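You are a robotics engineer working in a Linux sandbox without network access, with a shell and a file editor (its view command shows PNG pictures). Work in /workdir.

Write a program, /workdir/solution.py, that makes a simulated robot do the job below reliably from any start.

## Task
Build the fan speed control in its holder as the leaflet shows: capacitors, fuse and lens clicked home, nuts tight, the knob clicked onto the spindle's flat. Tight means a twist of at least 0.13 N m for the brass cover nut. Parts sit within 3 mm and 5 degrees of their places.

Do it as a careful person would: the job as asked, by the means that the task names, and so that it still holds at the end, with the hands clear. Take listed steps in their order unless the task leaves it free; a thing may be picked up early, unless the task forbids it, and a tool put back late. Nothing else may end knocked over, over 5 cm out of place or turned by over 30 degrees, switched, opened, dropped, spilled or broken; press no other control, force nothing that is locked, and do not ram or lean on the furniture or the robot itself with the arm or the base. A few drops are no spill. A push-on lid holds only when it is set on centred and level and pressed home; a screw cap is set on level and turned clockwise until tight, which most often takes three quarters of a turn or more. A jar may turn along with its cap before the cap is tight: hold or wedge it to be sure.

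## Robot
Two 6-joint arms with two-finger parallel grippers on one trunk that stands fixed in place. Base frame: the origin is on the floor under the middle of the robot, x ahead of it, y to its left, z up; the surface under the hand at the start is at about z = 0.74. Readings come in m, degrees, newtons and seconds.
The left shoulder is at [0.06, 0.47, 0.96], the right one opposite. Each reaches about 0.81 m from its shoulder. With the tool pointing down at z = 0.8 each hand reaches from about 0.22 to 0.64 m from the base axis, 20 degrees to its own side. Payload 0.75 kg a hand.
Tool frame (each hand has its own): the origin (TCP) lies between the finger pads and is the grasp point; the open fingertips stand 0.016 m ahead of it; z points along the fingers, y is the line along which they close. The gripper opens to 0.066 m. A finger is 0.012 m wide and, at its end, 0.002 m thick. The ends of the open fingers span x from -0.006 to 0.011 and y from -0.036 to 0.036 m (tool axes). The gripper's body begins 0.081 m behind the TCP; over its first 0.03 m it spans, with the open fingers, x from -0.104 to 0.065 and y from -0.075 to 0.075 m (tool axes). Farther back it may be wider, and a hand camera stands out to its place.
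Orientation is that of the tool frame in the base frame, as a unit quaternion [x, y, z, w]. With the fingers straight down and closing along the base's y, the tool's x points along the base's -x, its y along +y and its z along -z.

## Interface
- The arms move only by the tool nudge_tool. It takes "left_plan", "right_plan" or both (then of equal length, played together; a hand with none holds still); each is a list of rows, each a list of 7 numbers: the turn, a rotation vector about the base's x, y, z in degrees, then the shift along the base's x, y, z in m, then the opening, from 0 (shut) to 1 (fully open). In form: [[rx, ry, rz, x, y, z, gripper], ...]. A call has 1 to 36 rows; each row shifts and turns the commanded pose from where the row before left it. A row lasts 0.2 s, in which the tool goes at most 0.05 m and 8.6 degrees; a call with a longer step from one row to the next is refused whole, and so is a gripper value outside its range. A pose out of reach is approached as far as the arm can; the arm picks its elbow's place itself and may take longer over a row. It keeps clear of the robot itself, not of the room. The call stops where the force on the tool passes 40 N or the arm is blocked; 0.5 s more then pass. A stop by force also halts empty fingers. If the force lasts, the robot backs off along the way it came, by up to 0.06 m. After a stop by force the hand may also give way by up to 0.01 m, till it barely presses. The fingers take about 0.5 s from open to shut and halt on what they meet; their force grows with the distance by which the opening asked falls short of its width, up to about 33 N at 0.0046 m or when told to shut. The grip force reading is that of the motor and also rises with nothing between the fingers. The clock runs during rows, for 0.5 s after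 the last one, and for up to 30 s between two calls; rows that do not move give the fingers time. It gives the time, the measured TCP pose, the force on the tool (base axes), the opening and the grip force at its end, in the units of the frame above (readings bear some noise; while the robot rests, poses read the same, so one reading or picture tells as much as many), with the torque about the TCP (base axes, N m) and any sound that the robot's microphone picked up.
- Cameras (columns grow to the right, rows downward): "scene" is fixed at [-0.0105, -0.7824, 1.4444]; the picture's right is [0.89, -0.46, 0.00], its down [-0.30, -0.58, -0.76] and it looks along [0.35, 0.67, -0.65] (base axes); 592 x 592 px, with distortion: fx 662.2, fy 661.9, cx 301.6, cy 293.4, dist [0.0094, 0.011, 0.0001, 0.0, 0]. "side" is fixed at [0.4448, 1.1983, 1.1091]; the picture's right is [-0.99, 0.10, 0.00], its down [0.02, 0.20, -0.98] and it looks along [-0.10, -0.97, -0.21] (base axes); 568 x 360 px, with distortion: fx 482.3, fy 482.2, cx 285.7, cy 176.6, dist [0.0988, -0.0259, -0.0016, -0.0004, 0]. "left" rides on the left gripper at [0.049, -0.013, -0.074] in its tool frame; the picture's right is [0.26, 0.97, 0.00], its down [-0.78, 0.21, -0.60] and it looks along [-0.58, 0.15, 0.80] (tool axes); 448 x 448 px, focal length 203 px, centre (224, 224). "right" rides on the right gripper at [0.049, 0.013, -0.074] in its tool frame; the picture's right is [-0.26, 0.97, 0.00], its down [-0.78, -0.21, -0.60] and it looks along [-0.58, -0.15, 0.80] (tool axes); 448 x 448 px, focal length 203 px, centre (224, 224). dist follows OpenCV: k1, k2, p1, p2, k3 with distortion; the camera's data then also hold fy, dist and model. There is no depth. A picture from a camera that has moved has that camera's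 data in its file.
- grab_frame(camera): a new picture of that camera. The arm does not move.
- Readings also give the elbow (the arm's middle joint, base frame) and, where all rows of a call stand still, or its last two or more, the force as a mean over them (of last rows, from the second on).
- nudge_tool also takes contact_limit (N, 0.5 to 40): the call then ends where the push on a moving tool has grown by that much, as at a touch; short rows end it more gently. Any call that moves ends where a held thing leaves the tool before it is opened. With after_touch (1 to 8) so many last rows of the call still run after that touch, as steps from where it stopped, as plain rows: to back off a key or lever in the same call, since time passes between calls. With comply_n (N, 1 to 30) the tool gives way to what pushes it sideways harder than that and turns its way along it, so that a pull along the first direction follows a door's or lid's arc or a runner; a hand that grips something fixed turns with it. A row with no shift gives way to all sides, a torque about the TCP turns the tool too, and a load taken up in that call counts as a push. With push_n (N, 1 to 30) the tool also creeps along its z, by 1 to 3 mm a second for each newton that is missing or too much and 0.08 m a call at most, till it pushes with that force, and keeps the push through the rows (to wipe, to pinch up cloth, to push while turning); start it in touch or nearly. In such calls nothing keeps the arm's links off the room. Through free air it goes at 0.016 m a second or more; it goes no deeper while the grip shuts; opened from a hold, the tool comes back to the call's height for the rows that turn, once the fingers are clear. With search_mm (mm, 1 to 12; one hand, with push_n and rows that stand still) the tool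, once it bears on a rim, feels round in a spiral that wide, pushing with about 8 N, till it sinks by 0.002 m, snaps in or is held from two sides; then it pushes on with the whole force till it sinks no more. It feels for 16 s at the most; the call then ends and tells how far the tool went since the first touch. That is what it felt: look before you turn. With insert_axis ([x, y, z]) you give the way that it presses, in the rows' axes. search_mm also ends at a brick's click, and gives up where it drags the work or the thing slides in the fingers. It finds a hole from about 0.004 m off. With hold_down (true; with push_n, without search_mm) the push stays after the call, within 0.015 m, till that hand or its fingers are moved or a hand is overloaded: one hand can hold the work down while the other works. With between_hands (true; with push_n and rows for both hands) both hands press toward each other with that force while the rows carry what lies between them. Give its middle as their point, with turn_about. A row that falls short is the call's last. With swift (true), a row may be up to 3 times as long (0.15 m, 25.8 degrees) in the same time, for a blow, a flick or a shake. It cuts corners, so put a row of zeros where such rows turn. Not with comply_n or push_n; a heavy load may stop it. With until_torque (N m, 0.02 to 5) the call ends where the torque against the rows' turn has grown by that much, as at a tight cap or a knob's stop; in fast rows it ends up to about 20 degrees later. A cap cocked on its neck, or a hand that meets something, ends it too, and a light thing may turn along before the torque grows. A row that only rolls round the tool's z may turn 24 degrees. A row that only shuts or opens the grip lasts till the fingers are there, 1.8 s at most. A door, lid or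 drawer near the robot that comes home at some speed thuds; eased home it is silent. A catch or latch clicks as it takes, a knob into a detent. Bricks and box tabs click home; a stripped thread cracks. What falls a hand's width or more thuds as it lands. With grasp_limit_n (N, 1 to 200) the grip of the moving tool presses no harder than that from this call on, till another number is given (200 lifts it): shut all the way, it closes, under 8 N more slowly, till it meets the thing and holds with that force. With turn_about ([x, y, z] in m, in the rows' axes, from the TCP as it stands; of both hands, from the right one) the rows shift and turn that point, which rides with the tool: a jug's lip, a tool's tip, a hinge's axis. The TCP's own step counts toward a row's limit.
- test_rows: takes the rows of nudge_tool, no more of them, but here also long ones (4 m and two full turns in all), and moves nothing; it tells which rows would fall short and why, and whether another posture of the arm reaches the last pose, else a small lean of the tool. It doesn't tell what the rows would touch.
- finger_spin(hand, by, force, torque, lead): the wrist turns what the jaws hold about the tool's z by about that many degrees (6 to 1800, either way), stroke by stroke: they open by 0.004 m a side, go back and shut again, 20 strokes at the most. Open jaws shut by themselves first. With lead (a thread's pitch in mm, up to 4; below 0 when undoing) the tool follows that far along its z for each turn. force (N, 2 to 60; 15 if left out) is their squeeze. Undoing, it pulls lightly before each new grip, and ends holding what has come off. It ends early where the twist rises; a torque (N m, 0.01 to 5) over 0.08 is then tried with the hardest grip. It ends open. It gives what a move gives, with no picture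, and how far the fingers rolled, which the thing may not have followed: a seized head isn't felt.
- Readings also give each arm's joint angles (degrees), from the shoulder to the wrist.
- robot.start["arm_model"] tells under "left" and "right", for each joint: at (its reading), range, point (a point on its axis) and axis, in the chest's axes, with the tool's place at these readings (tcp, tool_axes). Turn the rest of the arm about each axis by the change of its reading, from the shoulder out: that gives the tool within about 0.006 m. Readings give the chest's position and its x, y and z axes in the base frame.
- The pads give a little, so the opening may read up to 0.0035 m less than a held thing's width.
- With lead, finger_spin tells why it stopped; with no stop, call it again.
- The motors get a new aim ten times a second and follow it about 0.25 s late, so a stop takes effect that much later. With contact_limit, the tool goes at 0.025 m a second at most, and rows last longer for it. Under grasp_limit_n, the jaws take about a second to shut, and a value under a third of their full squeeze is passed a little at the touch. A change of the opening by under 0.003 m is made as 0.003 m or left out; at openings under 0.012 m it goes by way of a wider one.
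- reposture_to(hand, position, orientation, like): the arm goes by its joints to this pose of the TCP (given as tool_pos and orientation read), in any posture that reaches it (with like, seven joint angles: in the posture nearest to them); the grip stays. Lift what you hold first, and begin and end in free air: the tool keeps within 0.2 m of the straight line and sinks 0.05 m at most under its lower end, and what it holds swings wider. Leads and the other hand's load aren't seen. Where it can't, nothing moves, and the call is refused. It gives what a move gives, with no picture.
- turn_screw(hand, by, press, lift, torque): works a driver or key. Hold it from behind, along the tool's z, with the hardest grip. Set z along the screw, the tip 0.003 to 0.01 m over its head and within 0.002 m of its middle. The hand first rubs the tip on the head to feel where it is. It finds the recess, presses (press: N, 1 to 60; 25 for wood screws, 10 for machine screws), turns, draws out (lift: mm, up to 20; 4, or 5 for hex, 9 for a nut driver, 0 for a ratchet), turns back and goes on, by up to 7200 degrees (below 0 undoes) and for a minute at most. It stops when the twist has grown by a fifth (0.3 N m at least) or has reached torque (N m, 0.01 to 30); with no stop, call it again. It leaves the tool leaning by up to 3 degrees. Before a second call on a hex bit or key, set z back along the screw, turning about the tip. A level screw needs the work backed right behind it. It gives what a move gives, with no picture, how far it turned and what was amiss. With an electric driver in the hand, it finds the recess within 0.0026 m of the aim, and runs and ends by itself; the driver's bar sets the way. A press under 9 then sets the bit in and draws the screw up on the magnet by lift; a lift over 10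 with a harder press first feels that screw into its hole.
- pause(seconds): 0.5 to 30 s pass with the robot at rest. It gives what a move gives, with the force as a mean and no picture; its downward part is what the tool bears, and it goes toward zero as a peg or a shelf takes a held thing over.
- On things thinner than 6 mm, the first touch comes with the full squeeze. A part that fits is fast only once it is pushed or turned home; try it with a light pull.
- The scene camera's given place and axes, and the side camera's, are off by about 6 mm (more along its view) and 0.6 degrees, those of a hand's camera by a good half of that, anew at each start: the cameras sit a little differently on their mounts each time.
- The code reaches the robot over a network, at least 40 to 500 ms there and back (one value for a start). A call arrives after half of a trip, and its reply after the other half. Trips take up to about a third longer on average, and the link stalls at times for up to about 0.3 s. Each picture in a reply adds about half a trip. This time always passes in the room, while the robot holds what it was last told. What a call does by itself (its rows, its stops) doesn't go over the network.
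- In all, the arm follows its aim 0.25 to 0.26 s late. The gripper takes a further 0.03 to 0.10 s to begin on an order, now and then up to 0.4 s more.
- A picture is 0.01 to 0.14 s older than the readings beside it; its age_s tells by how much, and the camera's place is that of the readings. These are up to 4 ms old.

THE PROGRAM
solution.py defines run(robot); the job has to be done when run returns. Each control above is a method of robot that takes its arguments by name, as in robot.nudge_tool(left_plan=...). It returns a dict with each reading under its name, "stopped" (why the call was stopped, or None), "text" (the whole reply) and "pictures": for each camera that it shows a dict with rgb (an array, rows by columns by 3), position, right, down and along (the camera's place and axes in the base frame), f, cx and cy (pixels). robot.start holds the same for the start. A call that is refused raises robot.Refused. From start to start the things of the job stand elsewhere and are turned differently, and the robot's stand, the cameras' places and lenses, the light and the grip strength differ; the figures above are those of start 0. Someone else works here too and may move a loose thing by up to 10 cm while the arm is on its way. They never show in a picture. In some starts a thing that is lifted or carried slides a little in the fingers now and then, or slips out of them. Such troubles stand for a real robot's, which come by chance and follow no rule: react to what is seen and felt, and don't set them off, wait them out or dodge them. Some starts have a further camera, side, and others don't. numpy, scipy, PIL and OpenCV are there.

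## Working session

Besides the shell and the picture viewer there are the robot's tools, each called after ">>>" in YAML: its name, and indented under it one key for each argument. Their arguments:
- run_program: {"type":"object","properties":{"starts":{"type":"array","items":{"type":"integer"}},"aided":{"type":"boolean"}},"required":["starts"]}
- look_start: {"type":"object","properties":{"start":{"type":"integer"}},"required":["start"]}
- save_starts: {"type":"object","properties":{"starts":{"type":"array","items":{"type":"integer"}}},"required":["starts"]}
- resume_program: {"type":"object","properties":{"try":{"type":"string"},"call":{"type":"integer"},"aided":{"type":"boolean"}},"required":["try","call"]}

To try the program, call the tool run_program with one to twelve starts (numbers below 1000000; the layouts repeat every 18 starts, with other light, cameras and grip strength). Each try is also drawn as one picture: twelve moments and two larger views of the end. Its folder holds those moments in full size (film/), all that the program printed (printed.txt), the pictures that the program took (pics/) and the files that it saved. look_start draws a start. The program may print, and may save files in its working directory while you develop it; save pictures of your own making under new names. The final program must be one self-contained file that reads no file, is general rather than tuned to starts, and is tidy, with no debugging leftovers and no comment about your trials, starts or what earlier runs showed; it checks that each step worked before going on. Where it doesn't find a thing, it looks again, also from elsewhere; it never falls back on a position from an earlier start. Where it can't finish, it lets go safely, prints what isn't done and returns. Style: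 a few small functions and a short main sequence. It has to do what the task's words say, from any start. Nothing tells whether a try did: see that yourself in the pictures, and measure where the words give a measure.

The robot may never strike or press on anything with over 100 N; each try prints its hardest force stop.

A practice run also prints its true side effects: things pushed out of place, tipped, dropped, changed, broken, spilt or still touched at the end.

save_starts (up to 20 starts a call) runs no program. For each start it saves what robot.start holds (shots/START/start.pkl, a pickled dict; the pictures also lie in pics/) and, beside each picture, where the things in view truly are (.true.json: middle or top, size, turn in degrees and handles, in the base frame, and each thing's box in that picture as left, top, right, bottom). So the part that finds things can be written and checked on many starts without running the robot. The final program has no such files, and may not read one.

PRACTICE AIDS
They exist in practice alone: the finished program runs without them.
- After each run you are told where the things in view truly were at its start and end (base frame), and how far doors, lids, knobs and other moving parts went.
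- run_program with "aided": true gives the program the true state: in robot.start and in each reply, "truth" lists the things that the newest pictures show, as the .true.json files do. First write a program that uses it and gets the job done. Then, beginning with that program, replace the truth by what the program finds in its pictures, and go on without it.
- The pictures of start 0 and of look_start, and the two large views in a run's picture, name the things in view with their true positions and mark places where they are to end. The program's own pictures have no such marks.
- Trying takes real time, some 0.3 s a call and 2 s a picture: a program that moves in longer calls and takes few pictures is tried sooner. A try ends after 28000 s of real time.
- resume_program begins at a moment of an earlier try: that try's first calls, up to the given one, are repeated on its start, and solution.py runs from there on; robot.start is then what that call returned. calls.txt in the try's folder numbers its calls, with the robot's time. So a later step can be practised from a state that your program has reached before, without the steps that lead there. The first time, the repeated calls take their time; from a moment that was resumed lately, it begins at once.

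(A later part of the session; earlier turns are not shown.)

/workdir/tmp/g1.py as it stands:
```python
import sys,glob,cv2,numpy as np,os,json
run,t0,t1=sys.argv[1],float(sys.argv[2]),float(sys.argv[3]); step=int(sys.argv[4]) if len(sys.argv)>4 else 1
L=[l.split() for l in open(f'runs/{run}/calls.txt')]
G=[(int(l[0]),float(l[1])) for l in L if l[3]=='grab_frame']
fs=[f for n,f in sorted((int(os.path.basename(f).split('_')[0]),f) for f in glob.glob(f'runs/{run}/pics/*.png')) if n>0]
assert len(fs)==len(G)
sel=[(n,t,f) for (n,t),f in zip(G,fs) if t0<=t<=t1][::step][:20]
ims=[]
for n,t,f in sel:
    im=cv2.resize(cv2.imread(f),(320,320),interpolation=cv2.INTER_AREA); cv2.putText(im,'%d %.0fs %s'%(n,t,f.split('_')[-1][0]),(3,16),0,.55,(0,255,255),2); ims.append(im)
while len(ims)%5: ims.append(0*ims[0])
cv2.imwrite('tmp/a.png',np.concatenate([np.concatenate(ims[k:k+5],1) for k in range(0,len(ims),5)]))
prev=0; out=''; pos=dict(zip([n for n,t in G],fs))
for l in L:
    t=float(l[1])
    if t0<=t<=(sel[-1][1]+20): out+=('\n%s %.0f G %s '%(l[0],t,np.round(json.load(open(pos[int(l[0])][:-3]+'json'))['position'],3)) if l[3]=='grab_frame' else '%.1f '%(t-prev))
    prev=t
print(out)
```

```bash
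cd /workdir && cat src/find.py
```

```text
# ---------------------------------------------------------------- finding the parts

RANDOM = np.random.default_rng(0)


def map_furniture(room, views):
    """Find the table's outline, the leaflet and the parts board."""
    base = room.pose_of('base')
    green = cv2.morphologyEx(np.uint8(chart(views, [TABLE], TABLE_Z)[..., 0] > .4), cv2.MORPH_OPEN, np.ones((4, 4)))
    outline = cv2.approxPolyDP(cv2.convexHull(cv2.findNonZero(green)), 1, True)[:, 0]
    top = cv2.fillConvexPoly(0 * green, cv2.convexHull(outline), 1)
    room.inland = cv2.distanceTransform(np.pad(top, 1), cv2.DIST_L2, 5)[1:-1, 1:-1] * CHART_STEP
    yaw = np.degrees(np.arctan2(base[1, 0], base[0, 0]))
    ahead, across = np.moveaxis((CHART - base[:2, 3]) @ base[:2, :2], -1, 0)
    behind = (ahead > .03) * np.exp(-(across / .7) ** 2)
    guess, _ = spot(room.prepare(views), LEAFLET_FOOT, (TABLE,), TABLE_Z, yaw + np.arange(-8, 9), behind)
    leaflet = refine(views, LEAFLET, guess, spread((6, 8, .3), (.1, .1, 1)), (9, 6, 4, 2)).pose
    table = Shape([Solid([(*CHART[i, j] / MM, z) for j, i in outline for z in (-30, -4)], TABLE, 999)])
    room.things.update(leaflet=(LEAFLET, leaflet), wall=(WALL, leaflet), table=(table, shift(TABLE_Z * Z)))
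    guess, match = spot(room.prepare(views), TRAY, (WOOD,), TRAY_Z, range(-90, 90, 3), top)
    fits = [refine(views, TRAY, guess @ turn(Z, half), spread((5, 5, 1), (.2, .2, 2)), (7, 4, 2, 1.5)) for half in (0, 180)]
    if match > .25:
        room.things['tray'] = (TRAY, max(fits, key=lambda fit: fit.share).pose)


def colour_evidence(views, part):
    """For each view and paint of the part, a picture that is above 0 for that paint and below 0 against it."""
    evidence = []
    for view in views:
        strange, maps = view.strangeness(), {}
        for paint in set(part.shape.patches[2]) - {BARE}:
            like = np.maximum(view.likeness(paint), .5 * strange) - .35
            maps[paint] = np.where(view.unexplained(paint) > 0, like, np.minimum(like, .5 * strange) - .1).astype(np.float32)
        evidence.append(maps)
    return evidence


def colour_match(views, evidence, part, poses):
    """For each pose, how much of the part's surface shows its paints, beside a part of its mean size that all does."""
    points, normals, paints = part.shape.patches
    placed, gain = apply(poses, points), 0
    weights = np.where((paints == STEEL) & (part.paint != STEEL), .4, 1)
    for view, maps in zip(views, evidence):
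        eye = unit(apply(inverse(poses), view.camera[:3, 3][None])[:, 0] - part.shape.middle)
        areas, pixels = np.maximum(eye @ normals.T, 0) * weights, view.project(placed)
        areas *= view.inside(pixels)
        for paint, picture in maps.items():
            gain = gain + (areas[:, paints == paint] * sample(picture, pixels[:, paints == paint])).sum(1)
    return gain / (len(views) * .65 * (np.linalg.norm(normals, axis=1) @ weights) / 4)


def rough_poses(views, evidence, part, poses, count, level):
    """Move the poses about, level or freely, till they match the colours; gives the best few and their matches."""
    poses, middle = poses @ shift(part.shape.middle), shift(-part.shape.middle)
    size = np.linalg.norm(part.shape.high - part.shape.middle)
    scale = np.r_[[3 * MM + size / 10] * 2, np.array([3 * MM, .15, .15]) * (not level), .15]
    for shrink in np.geomspace(1, .15, 10):
        steps = RANDOM.normal(size=(len(poses), 8 + 200 // len(poses), 6)) * scale * shrink
        steps[:, 0] = 0
        turns = Rotation.from_rotvec(steps[..., 3:].reshape(-1, 3)).as_matrix().reshape(steps.shape[:2] + (3, 3))
        trials = pose(turns @ poses[:, None, :3, :3], poses[:, None, :3, 3] + steps[..., :3])
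        lowest = (trials[..., 2, :3] @ (part.shape.corners - part.shape.middle).T).min(-1) + trials[..., 2, 3]
        trials[..., 2, 3] += np.maximum(TABLE_Z - MM - lowest, 0)
        scores = colour_match(views, evidence, part, trials.reshape(-1, 4, 4) @ middle).reshape(trials.shape[:2])
        poses, scores = trials[np.arange(len(poses)), scores.argmax(1)], scores.max(1)
        keep = distinct(part, poses, scores)[:max(count, int(len(poses) * .7))]
        poses, scores = poses[keep], scores[keep]
    return poses[:count] @ middle, scores[:count]


def resting_poses(room, part, rest, place):
    """The part at rest, turned all ways, with its first solid above the place and on whatever is there."""
    below = [thing for name, thing in room.things.items()
             if name in ('tray', 'base', 'contact disc', 'cover') and name != part.name]
    eye = np.r_[place[:2], 1]
    depths = cast(below, eye, unit(np.array([(x, y, -.25) for x, y in product((-4 * MM, 0, 4 * MM), repeat=2)])))[0]
    T = part.resting(rest, np.r_[0, 0, max(1 - np.median(depths), TABLE_Z)])
    return shift(eye - Z) @ turn(Z, np.arange(0, 360, 20)) @ shift(-apply(T, part.shape.middles[0]) * [1, 1, 0]) @ T


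def distinct(part, poses, scores):
    """Indices of the poses, best first, without those that are turned nearly like a better one."""
    keep = []
    for k in np.argsort(-scores):
        if not keep or turn_apart(part.look_alikes, poses[k], poses[keep]).min() > 18:
            keep.append(k)
    return keep


def turn_apart(twins, T, others):
    """Degrees between a pose and others, at the twin that is nearest."""
    traces = np.einsum('tij,...ij->...t', (T @ twins)[:, :3, :3], others[..., :3, :3])
    return np.degrees(np.arccos(np.clip((traces.max(-1) - 1) / 2, -1, 1)))


def views_of(views, point, count):
    """The views that show the point best."""
    def merit(view):
        eye = view.camera[:3, 3]
        distance, ((depth,), (paint,)) = np.linalg.norm(point - eye), cast(view.hiders, eye, unit(point - eye)[None])
        hidden = paint in (FINGER, BACKDROP) and depth < distance + 10 * MM
        return (view.inside(view.project(point), 15) and not hidden) / distance
    return [view for view in sorted(views, key=merit, reverse=True)[:count] if merit(view)]


def candidates(room, views, part):
    """Where the views show something like the part: (match, pose), best first."""
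    room.prepare(views, part.name)
    size = np.sqrt(np.prod(np.sort(part.shape.high - part.shape.low)[1:])) / CHART_STEP / 3
    peaks = []
    for height in (TABLE_Z, TRAY_Z, BASE_Z):
        top = min(apply(part.resting(part.rests[0], height * Z), part.shape.solids[0].corners)[:, 2].max(), height + .04)
        like = chart(views, [part.paint], .7 * top + .3 * height)[..., 0] * (room.inland > 0)
        score = cv2.GaussianBlur(like, (0, 0), size) - .7 * cv2.GaussianBlur(like, (0, 0), 2.5 * size)
        highest = (score == cv2.dilate(score, np.ones((7, 7)))) & (score > .02)
        peaks += [(score[i, j], *CHART[i, j], height) for i, j in np.argwhere(highest)]
    found, places = [], []
    for score, *place in sorted(peaks, reverse=True):
        near = views_of(views, np.array(place), 4)
        apart = all(np.linalg.norm(np.subtract(place, other)[:2]) > .018 for other in places)
        if near and apart and len(found) < 4 and score > .35 * max(peaks)[0]:
            starts = np.concatenate([resting_poses(room, part, rest, place) for rest in part.rests[:2]])
            poses, scores = rough_poses(near, colour_evidence(near, part), part, starts, 1, True)
            found.append((scores[0], poses[0]))
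            places.append(place)
    return sorted(found, key=lambda find: -find[0])


def line_evidence(views, part, T):
    """How well the part's thin lines (pins, pointer) stand out where this pose shows them; below 0 if they don't."""
    total = 0.
    for view, (start, end) in product(views, part.lines):
        points, eye = apply(T, np.linspace(start, end, 6)), view.camera[:3, 3]
        pixels, distance = view.project(points), np.linalg.norm(points - eye, axis=1)
        scale = view.focal / distance.mean()
        across = unit(pixels[-1] - pixels[0]) @ [[0, 1], [-1, 0]] * scale * MM
        seen = view.inside(pixels) & (cast(view.hiders + [(part.shape, T)], eye, view.rays(pixels))[0] > distance - 2.5 * MM)
        profile = np.sqrt(sample(view.rgb, pixels[:, None] + np.arange(-3, 3.1, .5)[:, None] * across))
        if seen.sum() > 2:
            profile = profile[seen].mean(0)
            ridge = np.minimum(*[np.linalg.norm(profile[4:9] - flank, axis=1) for flank in (profile[:5], profile[8:])]).max()
            total += (min(ridge, 3) - .8) * np.linalg.norm(pixels[-1] - pixels[0]) / np.linalg.norm(end - start) / 1500
    return total


def off_place(room, part, T):
    """How far this pose of the part is from its place: to the side and upward in m, and turned in degrees."""
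    home = room.pose_of('base') @ part.place
    way = apply(T, part.shape.middle) - apply(home, part.shape.middle)
    tilt = np.degrees(np.arccos(np.clip((part.twins[:, 2, 2] * T[2, 2]).max(), -1, 1)))
    return np.linalg.norm(way[:2]), way[2], tilt if part.round else turn_apart(part.twins, T, home)


def unrest(room, part, T):
    """A penalty for a pose that floats, sinks into something, leans on nothing or is an unusual one to rest in."""
    if off_place(room, part, T)[0] < 4 * MM:
        return 0
    points = apply(T, part.shape.skin_points)
    gaps = [points[:, 2].min() - TABLE_Z] + [shape.distance(apply(inverse(U), points)).min()
                                             for name, (shape, U) in room.things.items() if name not in (part.name, 'table')]
    first, second = np.sort(gaps)[:2] / MM
    lean = min(np.linalg.norm((part.twins[:, :3, :3] @ T[2, :3]) - rest[2, :3], axis=1).min() for rest in part.rests)
    unusual = min(abs(T[2, 2] - part.rests[0][2, 2]), 1.5) * (part.paint != COIL)
    return min(.03 * max(abs(first) - 1, 0), .2) + min(lean, .1) * (.3 + (second > 3)) + .05 * unusual


def fit_part(room, views, part, guess):
    """The pose near the guess that best matches edges and colours in the views, and how well it does."""
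    evidence, place = colour_evidence(room.prepare(views, part.name), part), apply(guess, part.shape.middles[0])
    level, free, reaches = spread((4, 4, .5), (.5, .5, 12)), spread(4, 12), (7, 5, 3, 2, 1.5)
    fits, middle = [], shift(part.shape.middles[0])
    if off_place(room, part, guess)[0] < 4 * MM:
        fits.append(refine(views, part.shape, guess, free, reaches))
    for rest in part.rests:
        poses = rough_poses(views, evidence, part, resting_poses(room, part, rest, place), 2, True)[0]
        fits += [refine(views, part.shape, T, level, reaches) for T in poses]
    leans = pose(Rotation.from_rotvec(RANDOM.normal(size=(54, 3)) * [.5, .5, 0]).as_matrix(), place + 3 * MM * Z)
    starts = leans @ shift(-place) @ np.tile(resting_poses(room, part, part.rests[0], place), (3, 1, 1))
    fits += [refine(views, part.shape, T, free, reaches) for T in rough_poses(views, evidence, part, starts, 5, False)[0]]
    if part.pointed:
        turns = turn(Z, np.arange(0, 360, 8))
        pointed = [max(fit.pose @ turns, key=lambda T: line_evidence(views, part, T)) for fit in fits]
        fits = [refine(views, part.shape, T, free if k else level, reaches[1:]) for k, T in enumerate(pointed)]
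    length = np.median([fit.length for fit in fits]) + 2
    match = lambda fit: colour_match(views, evidence, part, fit.pose[None])[0]
    merit = lambda fit: ((fit.share - .3) * fit.length / length + .3 * match(fit) - unrest(room, part, fit.pose)
                         + .03 * line_evidence(views, part, fit.pose))
    best = max(fits, key=merit)
    if len(part.twins) > 1:
        others = [best.pose @ middle @ turn(axis, 180) @ inverse(middle) for axis in (X, Y)]
    elif part.pointed:
        others = []
    else:
        others = best.pose @ middle @ turn(Z, np.arange(20, 360, 20)) @ inverse(middle)
        others = others[np.argsort(-colour_match(views, evidence, part, others))[:6]]
    prior = free if unrest(room, part, best.pose) > .02 else level
    best = max([best] + [refine(views, part.shape, T, prior, reaches[1:]) for T in others], key=merit)
    return best.pose, best.share, match(best)


def find_among(room, views, part, leeway):
    """Poses at which the views show the part, best first; only those whose colours match within the leeway of the best."""
    found = candidates(room, views, part)
    fits = [fit_part(room, views_of(views, apply(T, part.shape.middle), 4) or views, part, T)
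            for match, T in found if match > max(found[0][0] - leeway, 0)]
    report('find', part.name, [(round(float(f[1]), 2), round(float(f[2]), 2)) for f in fits])
    return [T for T, share, match in sorted(fits, key=lambda fit: -fit[1] - .5 * fit[2]) if share > .33 and match > .1]


def nearest_arm(room, point):
    return min(room.arms, key=lambda arm: np.linalg.norm(point - arm.shoulder))


def beside(room, part, within):
    """The names of the things that come this near the part, nearest first."""
    points = apply(room.pose_of(part.name), part.shape.skin_points)
    gaps = {name: shape.distance(apply(inverse(T), points)).min()
            for name, (shape, T) in room.things.items() if name != part.name}
    return sorted((name for name in gaps if gaps[name] < within), key=gaps.get)


def loose_beside(room, part, within):
    loose = {other.name: other for other in PARTS if other.name not in room.fitted}
    return [loose[name] for name in beside(room, part, within) if name in loose]


def see_neighbours(room, views, part):
    """Correct the poses of what lies round the part by these close views of it."""
    for name in beside(room, part, 35 * MM):
        if name == 'tray' or name in {other.name for other in PARTS} - room.fitted:
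            shape, T = room.things[name]
            fit = refine(room.prepare(views, name), shape, T, spread((3, 3, .05), (.01, .01, 1.5)), (9, 6, 4, 2, 1.5))
            report('neighbour', name, fit.share, fit.length, mmdeg(step_between(T, fit.pose)))
            if fit.share > .45:
                room.things[name] = (shape, fit.pose)


def inspect(room, part, least_share=.33):
    """Look at the part from close by and from three sides; False if it isn't where it was."""
    guess, views = room.pose_of(part.name), []
    middle, size = apply(guess, part.shape.middle), np.linalg.norm(part.shape.high - part.shape.middle)
    for extra in (.02, 0, 0):
        arm = nearest_arm(room, middle)
        arm.opening = 0 if arm.load else FULL_WIDTH
        view = look_at(room, arm, middle, .115 + size * .8 + extra, views, -.3)
        views += [view] if view else []
    if not views:
        return False
    T, share, match = fit_part(room, views, part, guess)
    if np.linalg.norm(apply(T, part.shape.middle) - middle) > 8 * MM:
        T, share, match = max([(T, share, match), fit_part(room, views, part, T)], key=lambda fit: fit[1])
    report('inspect', part.name, len(views), share, match, views=views, part=part, T=T)
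    if share < least_share or match < .13 and off_place(room, part, T)[0] > 4 * MM:
        return False
    sunk = TABLE_Z - apply(T, part.shape.corners)[:, 2].min()
    room.things[part.name] = (part.shape, shift(max(sunk, 0) * Z) @ T)
    see_neighbours(room, views, part)
    return True


def search(room, part, views):
    """Inspect what looks like the part in these views, till it is found."""
    for T in find_among(room, views, part, .5):
        room.things[part.name] = (part.shape, T)
        if inspect(room, part):
            return True
        del room.things[part.name]
    return False


def locate(room, part):
    """Make sure where the part is: look where it was, then round about, then all over the table."""
    if part.name in room.things:
        if inspect(room, part, .42):
            return
        middle = apply(room.things.pop(part.name)[1], part.shape.middle) * [1, 1, 0] + TRAY_Z * Z
        with room.careful():
            views = [look_at(room, nearest_arm(room, middle + step), middle + step, .22)
                     for step in .06 * np.array([-X, Y, X, -Y])]
        if search(room, part, [view for view in views if view]):
            return
    with room.careful():
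        views = survey(room, room.arms[0]) + survey(room, room.arms[1])
    if not search(room, part, views):
        raise Setback(f'the {part.name} is not to be seen')


def cover_strays(room, arm, view=None):
    """Whether the loose cover, which is large enough to run into, shows elsewhere than it is thought to be."""
    if 'cover' in room.fitted or 'cover' not in room.things or room.false_alarms > 1:
        return False
    if arm.wary:
        return True
    view = view or arm.look()
    view.expect([*room.things.values(), *room.loads], BACKDROP)
    table, cream = (view.likeness(paint)[1::4, 1::4] > .5 for paint in (TABLE, CREAM))
    wrong = (view.expected == TABLE) & cream | (view.expected == CREAM) & table
    return (cv2.blur(np.float32(wrong), (7, 7), borderType=cv2.BORDER_CONSTANT) > .6).sum() > 30


def look_out(room, arm, view=None):
    arm.wary = cover_strays(room, arm, view)
    if arm.wary:
        raise Setback('the cover is not where it was')


def follow_cover(room, arm):
    """Rise well above where the cover may be, and find it anew."""
    before, arm.wary = room.pose_of('cover'), False
    arm.glide(shift(max(TABLE_Z + .1 - arm.tool[2, 3], 0) * Z) @ arm.tool, .3)
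    locate(room, COVER)
    room.false_alarms += np.linalg.norm(step_between(before, room.pose_of('cover')) * [1, 1, 1, .1, .1, .1]) < 8 * MM
```

```bash
cd /workdir && grep -n "def survey" -A32 src/setup.py; grep -n "survey(" src/*.py; ./py tmp/g1.py 036_start133 2905 2965 1 | tail -22; ls runs/036_start133 runs/036_start133/film
```

```text
126:def survey(room, arm):
127-    """Pictures of the arm's half of the table."""
128-    views = []
129-    for k, across in enumerate((.02, .17, .32, .47)):
130-        for ahead in (-.11, .05)[::(-1) ** k]:
131-            view = look_at(room, arm, room.pose_of('base')[:3, 3] + [ahead, across * arm.sign, 0], .22)
132-            views += [view] if view else []
133-    return views
134-
135-
136-def get_to_know(room):
137-    """Calibrate both arms on the base, and find the furniture and the parts."""
138-    views = []
139-    with room.careful():
140-        for arm in room.arms:
141-            room.take_turn(arm)
142-            first_look(room, arm)
143-            room.things['leaflet'] = (ANY_LEAFLET, room.pose_of('base') @ shift([.08, 0, TABLE_Z - BASE_Z]))
144-            calibrate(room, arm)
145-            report('calibration', arm.side, len(arm.sightings), arm.calibration * np.r_[[1] * 6, [1e3] * 6, [57] * 3], cal=arm.calibration, mount=arm.mount, base=room.pose_of('base'))
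146-            views += survey(room, arm)
147-    del room.things['leaflet']
148-    map_furniture(room, views)
149-    for part in sorted(PARTS, key=lambda part: -np.prod(np.sort(np.ptp(part.shape.solids[0].corners, axis=0))[1:])):
150-        for T in find_among(room, views, part, .2)[:1]:
151-            room.things[part.name] = (part.shape, T)
152-    for view in views: report('survey', view=view)
153-    return True
src/find.py:285:        views = survey(room, room.arms[0]) + survey(room, room.arms[1])
src/setup.py:126:def survey(room, arm):
src/setup.py:146:            views += survey(room, arm)
6.1 7.3 
1111 2914 G [ 0.406 -0.004  0.968] 2.5 
1113 2916 G [ 0.54  -0.028  0.958] 2.5 
1115 2919 G [ 0.565 -0.155  0.968] 2.5 
1117 2922 G [ 0.469 -0.157  0.974] 2.6 
1119 2925 G [ 0.461 -0.311  0.976] 2.4 
1121 2928 G [ 0.568 -0.276  0.969] 2.4 
1123 2930 G [ 0.598 -0.437  0.975] 2.7 
1125 2933 G [ 0.451 -0.46   0.974] 4.6 4.7 
1128 2943 G [0.394 0.093 0.962] 2.4 
1130 2946 G [0.496 0.106 0.929] 2.4 
1132 2948 G [0.51  0.214 0.949] 2.2 
1134 2951 G [0.411 0.198 0.973] 2.4 
1136 2954 G [0.443 0.339 0.977] 2.2 
1138 2956 G [0.539 0.355 0.963] 2.5 
1140 2959 G [0.543 0.486 0.964] 2.2 
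1142 2961 G [0.445 0.484 0.977] 
1143 2974 G [0.444 0.485 0.978] 1.7 3.2 
runs/036_start133:
calls.txt
film
film.png
pics
printed.txt
solution.py

runs/036_start133/film:
00_0s.png
01_59s.png
02_118s.png
03_267s.png
04_434s.png
05_665s.png
06_935s.png
07_1157s.png
08_1432s.png
09_1967s.png
10_2436s.png
11_2979s.png
```

View /workdir/tmp/a.png

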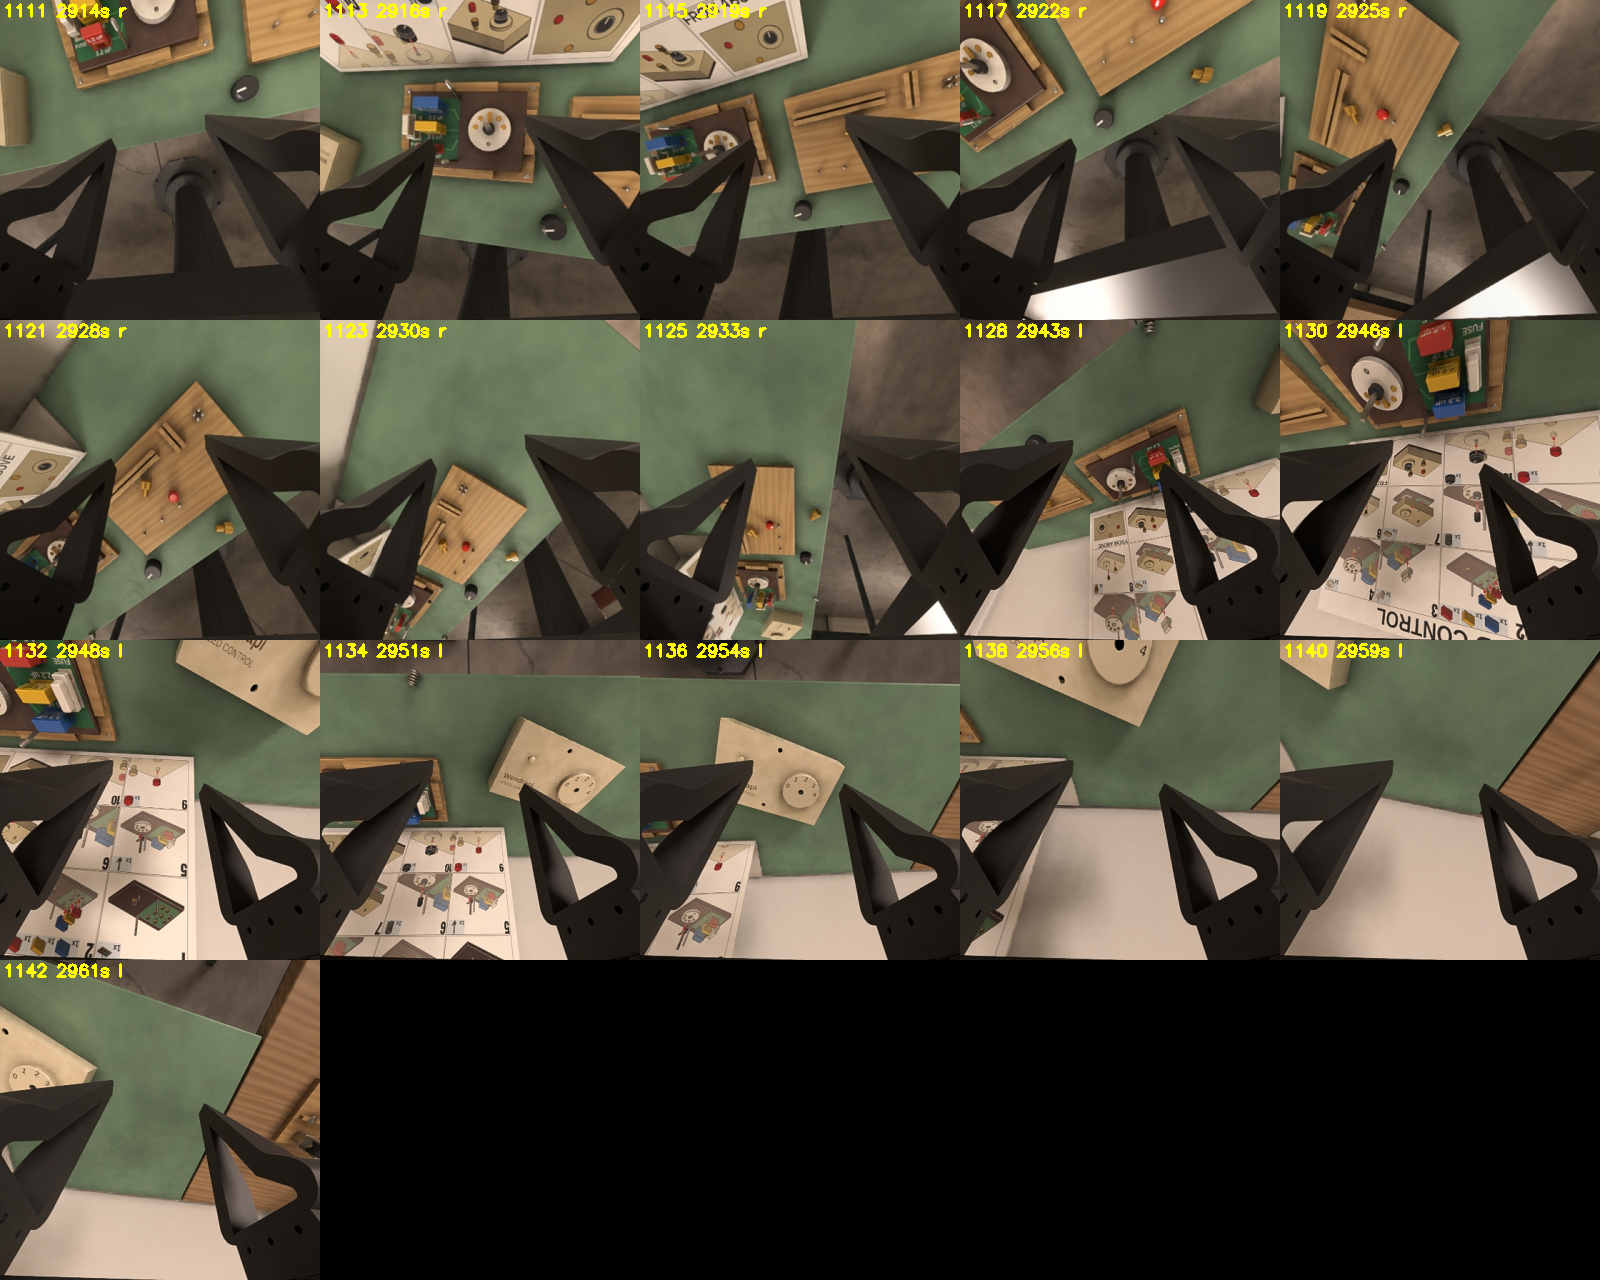

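```bash
cd /workdir && cat > tmp/h1.py <<'E'
import cv2,glob,numpy as np
fs=sorted(glob.glob('runs/036_start133/film/*.png'))
print(cv2.imread(fs[0]).shape)
ims=[cv2.imread(f) for f in (fs[0],fs[3],fs[5],fs[6],fs[7],fs[11])]
h,w=ims[0].shape[:2]
s=800/w
ims=[cv2.resize(i,None,fx=s,fy=s) for i in ims]
cv2.imwrite('tmp/b.png',np.concatenate([np.concatenate(ims[k:k+2],1) for k in (0,2,4)]))
E
./py tmp/h1.py; ./py tmp/g1.py 036_start133 0 260 2 | tail -21 | cut -c1-60; cat runs/036_start131/printed.txt runs/036_start137/printed.txt
```

```text
(400, 640, 3)
46 105 G [0.231 0.005 1.06 ] 5.6 
48 111 G [0.424 0.058 0.896] 7.1 
50 118 G [0.573 0.159 0.971] 8.4 
52 127 G [0.376 0.125 0.884] 7.7 
54 135 G [0.464 0.173 0.932] 3.4 
56 138 G [0.552 0.24  0.879] 3.0 
58 142 G [0.448 0.203 0.881] 7.2 
60 149 G [0.501 0.035 0.947] 3.6 
62 153 G [0.454 0.103 0.964] 3.3 
64 157 G [0.434 0.071 0.973] 2.4 
66 160 G [0.533 0.089 0.954] 2.6 
68 162 G [0.554 0.2   0.967] 2.4 
70 165 G [0.454 0.218 0.976] 2.7 
72 168 G [0.444 0.365 0.977] 2.8 
74 171 G [0.556 0.333 0.966] 2.6 
76 174 G [0.588 0.484 0.971] 2.6 
78 177 G [0.44  0.506 0.976] 
79 208 G [0.438 0.507 0.978] 4.3 5.1 
82 217 G [ 0.561 -0.383  0.895] 3.4 
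84 221 G [ 0.572 -0.471  0.85 ] 3.7 
86 225 G [ 0.492 -0.429  0.836] 
Setback: the blue capacitor has turned in the fingers.
The near nut takes a twist of 0.20 N m.
The far nut takes a twist of 0.18 N m.
The fan speed control is built.
Setback: the spindle has slid in the fingers.
The near nut takes a twist of 0.20 N m.
The far nut takes a twist of 0.27 N m.
The fan speed control is built.
```

View /workdir/tmp/b.png

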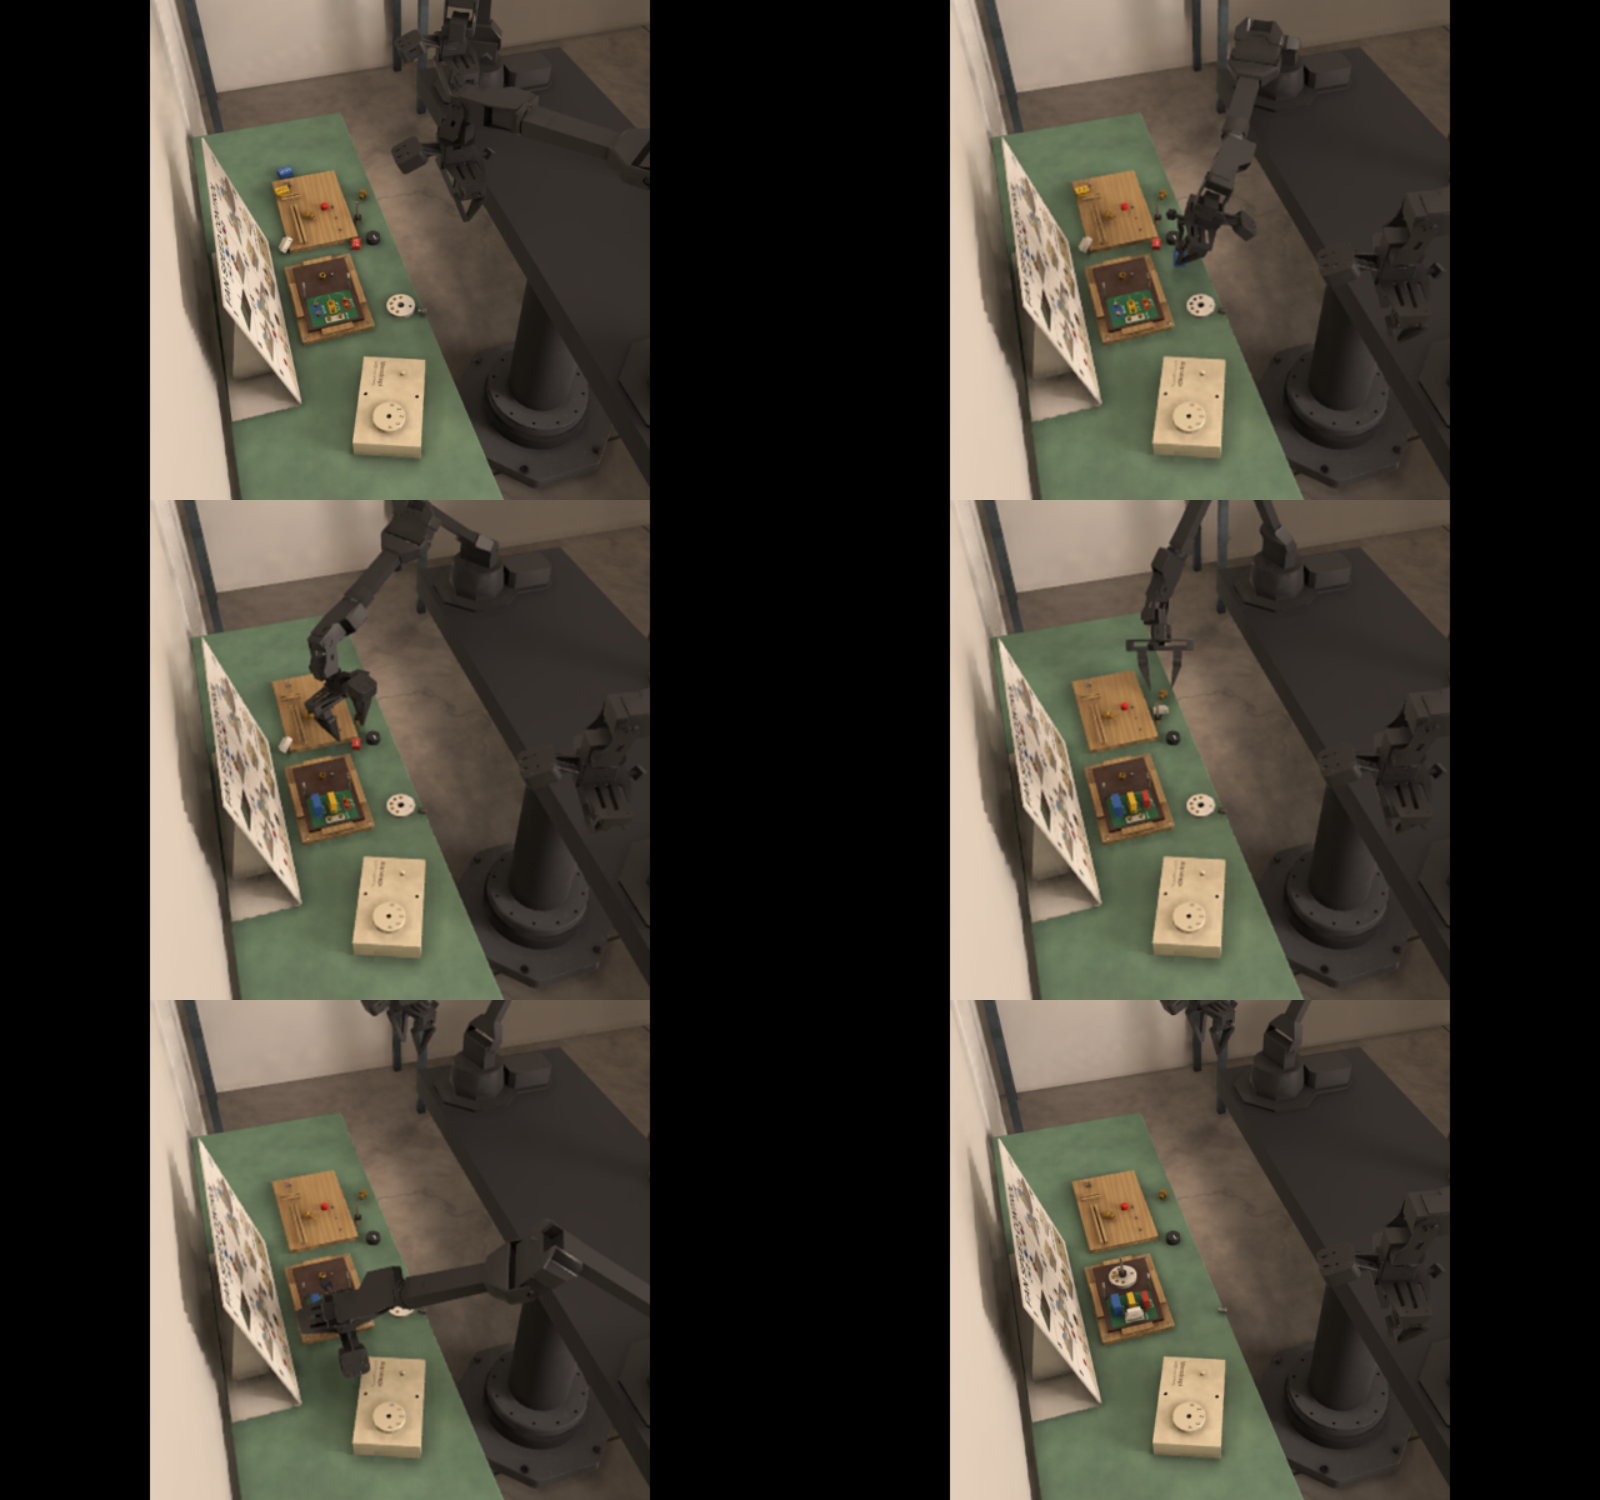

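View /workdir/tmp/a.png

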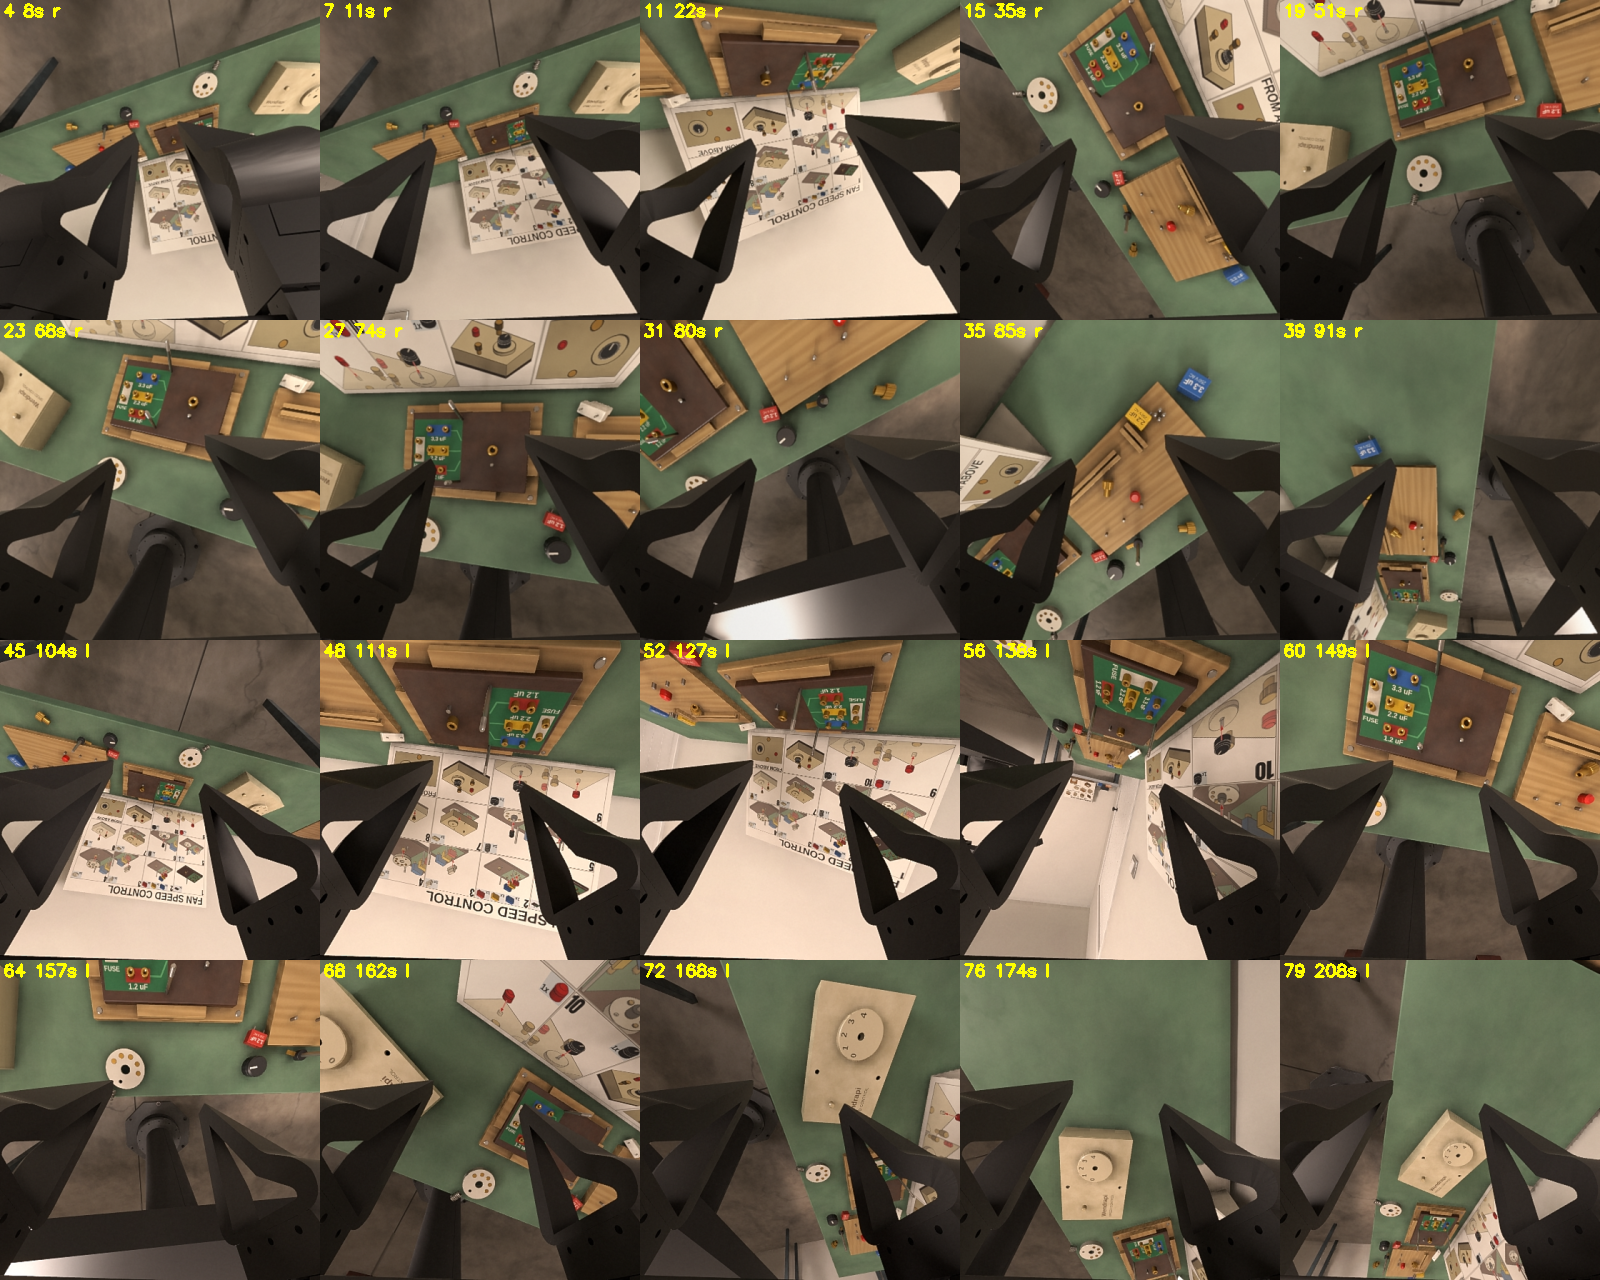

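```bash
cd /workdir && grep -n "^def chart" -A32 src/*.py | cut -d- -f3- ; grep -n "^class View" -A75 src/*.py | cut -d- -f3-; grep -n "^def look_at" -A48 src/*.py | cut -d- -f3-; grep -n "def prepare" -A14 src/*.py | cut -d- -f3-; ls runs | awk -F'start' '{n=$2+0; if (n%18==7) print $0}'; cat runs/036_start133/pics/$(ls runs/036_start133/pics | grep json | sed -n 50p)
```

```text
src/setup.py:9:def chart(views, paints, height):
    """Maps from above of how much the plane at this height looks like each paint, and of where it was seen."""
    points = np.dstack([CHART, np.full(CHART.shape[:2], height)])
    total = 0
    for view in views:
        pixels = view.project(points)
        layers = np.dstack([sample(view.likeness(paint), pixels) for paint in paints] + [np.ones(pixels.shape[:2])])
        weight = (.3 / np.linalg.norm(points - view.camera[:3, 3], axis=2)) ** 3 * view.inside(pixels)
        total = total + layers * (sample(view.unexplained(paints[0]), pixels) * weight)[..., None]
    return np.float32(total / np.maximum(total[..., -1:], .4))


def spot(views, shape, paints, height, yaws, where=1):
    """The level pose at which the shape's top view best matches the charts, and the share of it that does."""
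    maps = chart(views, paints, height) * np.atleast_3d(where)
    half = int(np.linalg.norm((shape.high - shape.low)[:2]) / 2 / CHART_STEP) + 6
    grid = np.dstack([*np.mgrid[-half:half + 1, -half:half + 1] * CHART_STEP, np.full((2 * half + 1,) * 2, -50.)])
    middle = shift(shape.middle * [1, 1, 0])
    top = cast([(shape, inverse(middle))], 50 * Z, unit(grid.reshape(-1, 3)))[1].reshape(grid.shape[:2])
    masks = np.float32([top == paint for paint in paints])
    stamps = np.dstack([mask - (cv2.dilate(mask, np.ones((9, 9))) - mask) * .7 for mask in masks])
    maps = np.pad(np.float32(maps[..., :-1] - .15 * maps[..., -1:]), ((half, half), (half, half), (0, 0)))
    best = (-np.inf,)
    for yaw in yaws:
        turned = cv2.warpAffine(stamps, cv2.getRotationMatrix2D((half, half), float(yaw), 1), top.shape)
        scores = cv2.matchTemplate(maps, turned, cv2.TM_CCORR)
        best = max(best, (scores.max(), yaw, np.unravel_index(scores.argmax(), scores.shape)))
    return shift(np.r_[CHART[best[2]], height]) @ turn(Z, best[1]) @ inverse(middle), best[0] / masks.sum()


def find_mount(arm, views):
    """Fit the camera's place on the hand to the fingers' edges in (view, opening) pairs."""
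    tool, eye = arm.tool, (arm.tool @ arm.mount)[:3, :3]
src/vision.py:21:class View:
    """A hand camera's picture, with the camera's pose and the things that may hide others in it."""

    def __init__(self, picture, camera, fingers, table_colour):
        self.rgb = picture['rgb'].astype(np.float32)
        self.focal, self.centre = picture['f'], np.array([picture['cx'], picture['cy']]) - .5
        self.camera, self.fingers, self.maps = camera, fingers, {}
        self.expect([])
        logs = np.log(cv2.GaussianBlur(self.rgb, (0, 0), .7) + 12)
        colour = np.dstack([logs @ PAIRS, logs.max(2)]).astype(np.float32)
        self.table_colour = table_colour
        if table_colour is None:
            green = (colour[..., 0] < -.05) & (colour[..., 1] > .05) & (colour[..., 1] - colour[..., 0] > .22)
            self.table_colour = np.median(colour[green], 0) if green.any() else np.r_[PAINTS[TABLE][0], 5]
        for tolerance in (.09, .05):
            table = np.linalg.norm(colour[..., :2] - self.table_colour[:2], axis=2) < tolerance
            if table.mean() > .03:
                self.table_colour = np.r_[np.median(colour[table, :2], 0), np.percentile(colour[table, 2], 65)]
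        self.colour = np.float16(colour - self.table_colour + [*PAINTS[TABLE][0], 0])

    def project(self, points):
        local = (points - self.camera[:3, 3]) @ self.camera[:3, :3]
        return local[..., :2] / np.maximum(local[..., 2:], 1e-3) * self.focal + self.centre

    def rays(self, pixels):
        return unit(np.c_[(pixels - self.centre) / self.focal, np.ones(len(pixels))]) @ self.camera[:3, :3].T

    def inside(self, pixels, border=3):
        return (np.abs(pixels - self.centre) < self.centre - border).all(-1)

    def expect(self, things, beyond=TABLE):
        """Note which known things the picture should show, besides the fingers, and what lies beyond them."""
        self.hiders = self.fingers + list(things)
        size = self.rgb.shape[0]
        grid = np.stack(np.meshgrid(*[np.arange(1.5, size, 4)] * 2), -1)
        depth, paint = cast(self.hiders, self.camera[:3, 3], self.rays(grid.reshape(-1, 2)))
        self.expected = np.where(np.isfinite(depth), paint, beyond).reshape(grid.shape[:2])

    def unexplained(self, paint):
        """0 where a finger, the backdrop or a known thing of about this paint should be, else 1."""
        alike = [FINGER, BACKDROP] + [other for family in FAMILIES if paint in family for other in family]
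        known = np.float32(np.isin(self.expected, alike))
        if paint == COIL:
            return np.float32(cv2.resize(known, self.rgb.shape[:2]) < .3)
        return 1 - cv2.resize(cv2.dilate(known, np.ones((3, 3))), self.rgb.shape[:2], interpolation=cv2.INTER_NEAREST)

    def strangeness(self):
        """How unlike each pixel is to what should be there, from 0 to 1."""
        spread_out = lambda mask: cv2.resize(cv2.dilate(np.float32(mask), np.ones((3, 3))), self.rgb.shape[:2])
        return 1 - np.max([spread_out(self.expected == paint) * (np.sqrt(self.likeness(paint)) if paint in PAINTS else 1)
                           for paint in np.unique(self.expected)], 0)

    def likeness(self, paint):
        """How much each pixel looks like the paint, from 0 to 1."""
        if paint not in self.maps:
            hue, least, most, spread, darkest, lightest = PAINTS[paint]
            red, green, light = cv2.split(np.float32(self.colour))
            share = np.clip((red * hue[0] + green * hue[1]) / (hue[0] ** 2 + hue[1] ** 2), least, most)
            off = ((red - share * hue[0]) ** 2 + (green - share * hue[1]) ** 2) / spread ** 2
            like = np.exp(-.5 * (off + ((light - light.clip(darkest, lightest)) / .15) ** 2))
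            if paint == COIL:
                like = np.maximum(like * fine_pattern(self.rgb), self.likeness(STEEL))
            self.maps[paint] = np.uint8(255 * like + .5)
        return self.maps[paint] * np.float32(1 / 255)


def fine_pattern(rgb):
    """How much light and dark alternate within a few pixels, from 0 to 1."""
    light, disc = np.log(rgb.mean(2) + 20), cv2.getStructuringElement(cv2.MORPH_ELLIPSE, (5, 5))
    swing = cv2.morphologyEx(light, cv2.MORPH_CLOSE, disc) - cv2.morphologyEx(light, cv2.MORPH_OPEN, disc)
    swing = cv2.GaussianBlur(cv2.morphologyEx(swing, cv2.MORPH_CLOSE, disc), (0, 0), .7)
    return swing ** 2 / (swing ** 2 + .25 ** 2)


def sample(image, pixels):
    pixels = pixels.astype(np.float32)
2 * Z):
    """A picture of the target, or None if it is out of reach. The line of sight differs from those of the unlike
    views, and is near the wish: the nearer, the longer that is."""
    poses = lookouts(arm, target, distance, range(-180, 180, 15), range(0, 56, 9), (0, 180), row)
    q = arm.joints(poses)
    sights = unit(target - (poses @ arm.mount)[:, :3, 3])
    cost = strain(q) - sights @ wish + np.abs(q - arm.q).max(1) / 250
    for view in unlike:
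        cost += 3 * np.exp(-(np.linalg.norm(sights - unit(target - view.camera[:3, 3]), axis=1) / .45) ** 2)
    roomy = (q[k] for k in np.argsort(cost)[:60]
             if np.isfinite(cost[k]) and room.clearance(arm, q[k], arm.opening, arm.load)[0] > 10 * MM)
    for goal in islice(roomy, 6):
        room.take_turn(arm)
        if room.route(arm, goal) is not None:
            room.travel(arm, goal)
            return arm.look()
    return None


def survey(room, arm):
    """Pictures of the arm's half of the table."""
    views = []
    for k, across in enumerate((.02, .17, .32, .47)):
        for ahead in (-.11, .05)[::(-1) ** k]:
            view = look_at(room, arm, room.pose_of('base')[:3, 3] + [ahead, across * arm.sign, 0], .22)
            views += [view] if view else []
    return views


def get_to_know(room):
    """Calibrate both arms on the base, and find the furniture and the parts."""
    views = []
    with room.careful():
        for arm in room.arms:
            room.take_turn(arm)
            first_look(room, arm)
            room.things['leaflet'] = (ANY_LEAFLET, room.pose_of('base') @ shift([.08, 0, TABLE_Z - BASE_Z]))
            calibrate(room, arm)
            report('calibration', arm.side, len(arm.sightings), arm.calibration * np.r_[[1] * 6, [1e3] * 6, [57] * 3], cal=arm.calibration, mount=arm.mount, base=room.pose_of('base'))
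            views += survey(room, arm)
    del room.things['leaflet']
    map_furniture(room, views)
    for part in sorted(PARTS, key=lambda part: -np.prod(np.sort(np.ptp(part.shape.solids[0].corners, axis=0))[1:])):
        for T in find_among(room, views, part, .2)[:1]:
            room.things[part.name] = (part.shape, T)
    for view in views: report('survey', view=view)
    return True
src/room.py:44:    def prepare(self, views, *left_out):
        """Tell the views which things they should show, except those left out."""
        for view in views:
            things = [thing for name, thing in self.things.items() if name not in left_out + ('unexplored',)]
            view.expect(things, BACKDROP if 'table' in self.things else TABLE)
        return views

    def clearance(self, arm, q, width, load=None, ignore=(), far=.025):
        """Least distance, up to far, from the hand, its forearm and its load to all else, for each set of joints."""
        frames = arm.frames(np.atleast_2d(q))
        skins = [skin + side * width / 2 * Y for skin, side in zip(FINGER_SKINS, (-1, 1))] + [BODY_SKIN]
        local = np.concatenate(skins + ([apply(load[1], load[0].skin_points)] if load else []))
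        forearm = apply(frames[2], np.outer([.15, .2, .25, .3], Z))
        points = np.concatenate([apply(frames[6], local), forearm], 1).reshape(-1, 3)
        slack = np.tile(np.r_[np.interp(-local[:, 2], [.02, .08], [0, 3 * MM]), [.035] * 4], len(forearm))
012_start7
018_start7
019_start7
028_start43
032_start61
033_start79
033_start97
035_start115
036_start133
{"position": [0.5404, 0.4886, 0.964], "right": [-0.2954, 0.9539, -0.0528], "down": [0.6782, 0.2483, 0.6916], "along": [0.6729, 0.1684, -0.7203], "f": 203.0, "cx": 224.0, "cy": 224.0, "age_s": 0.083}
```

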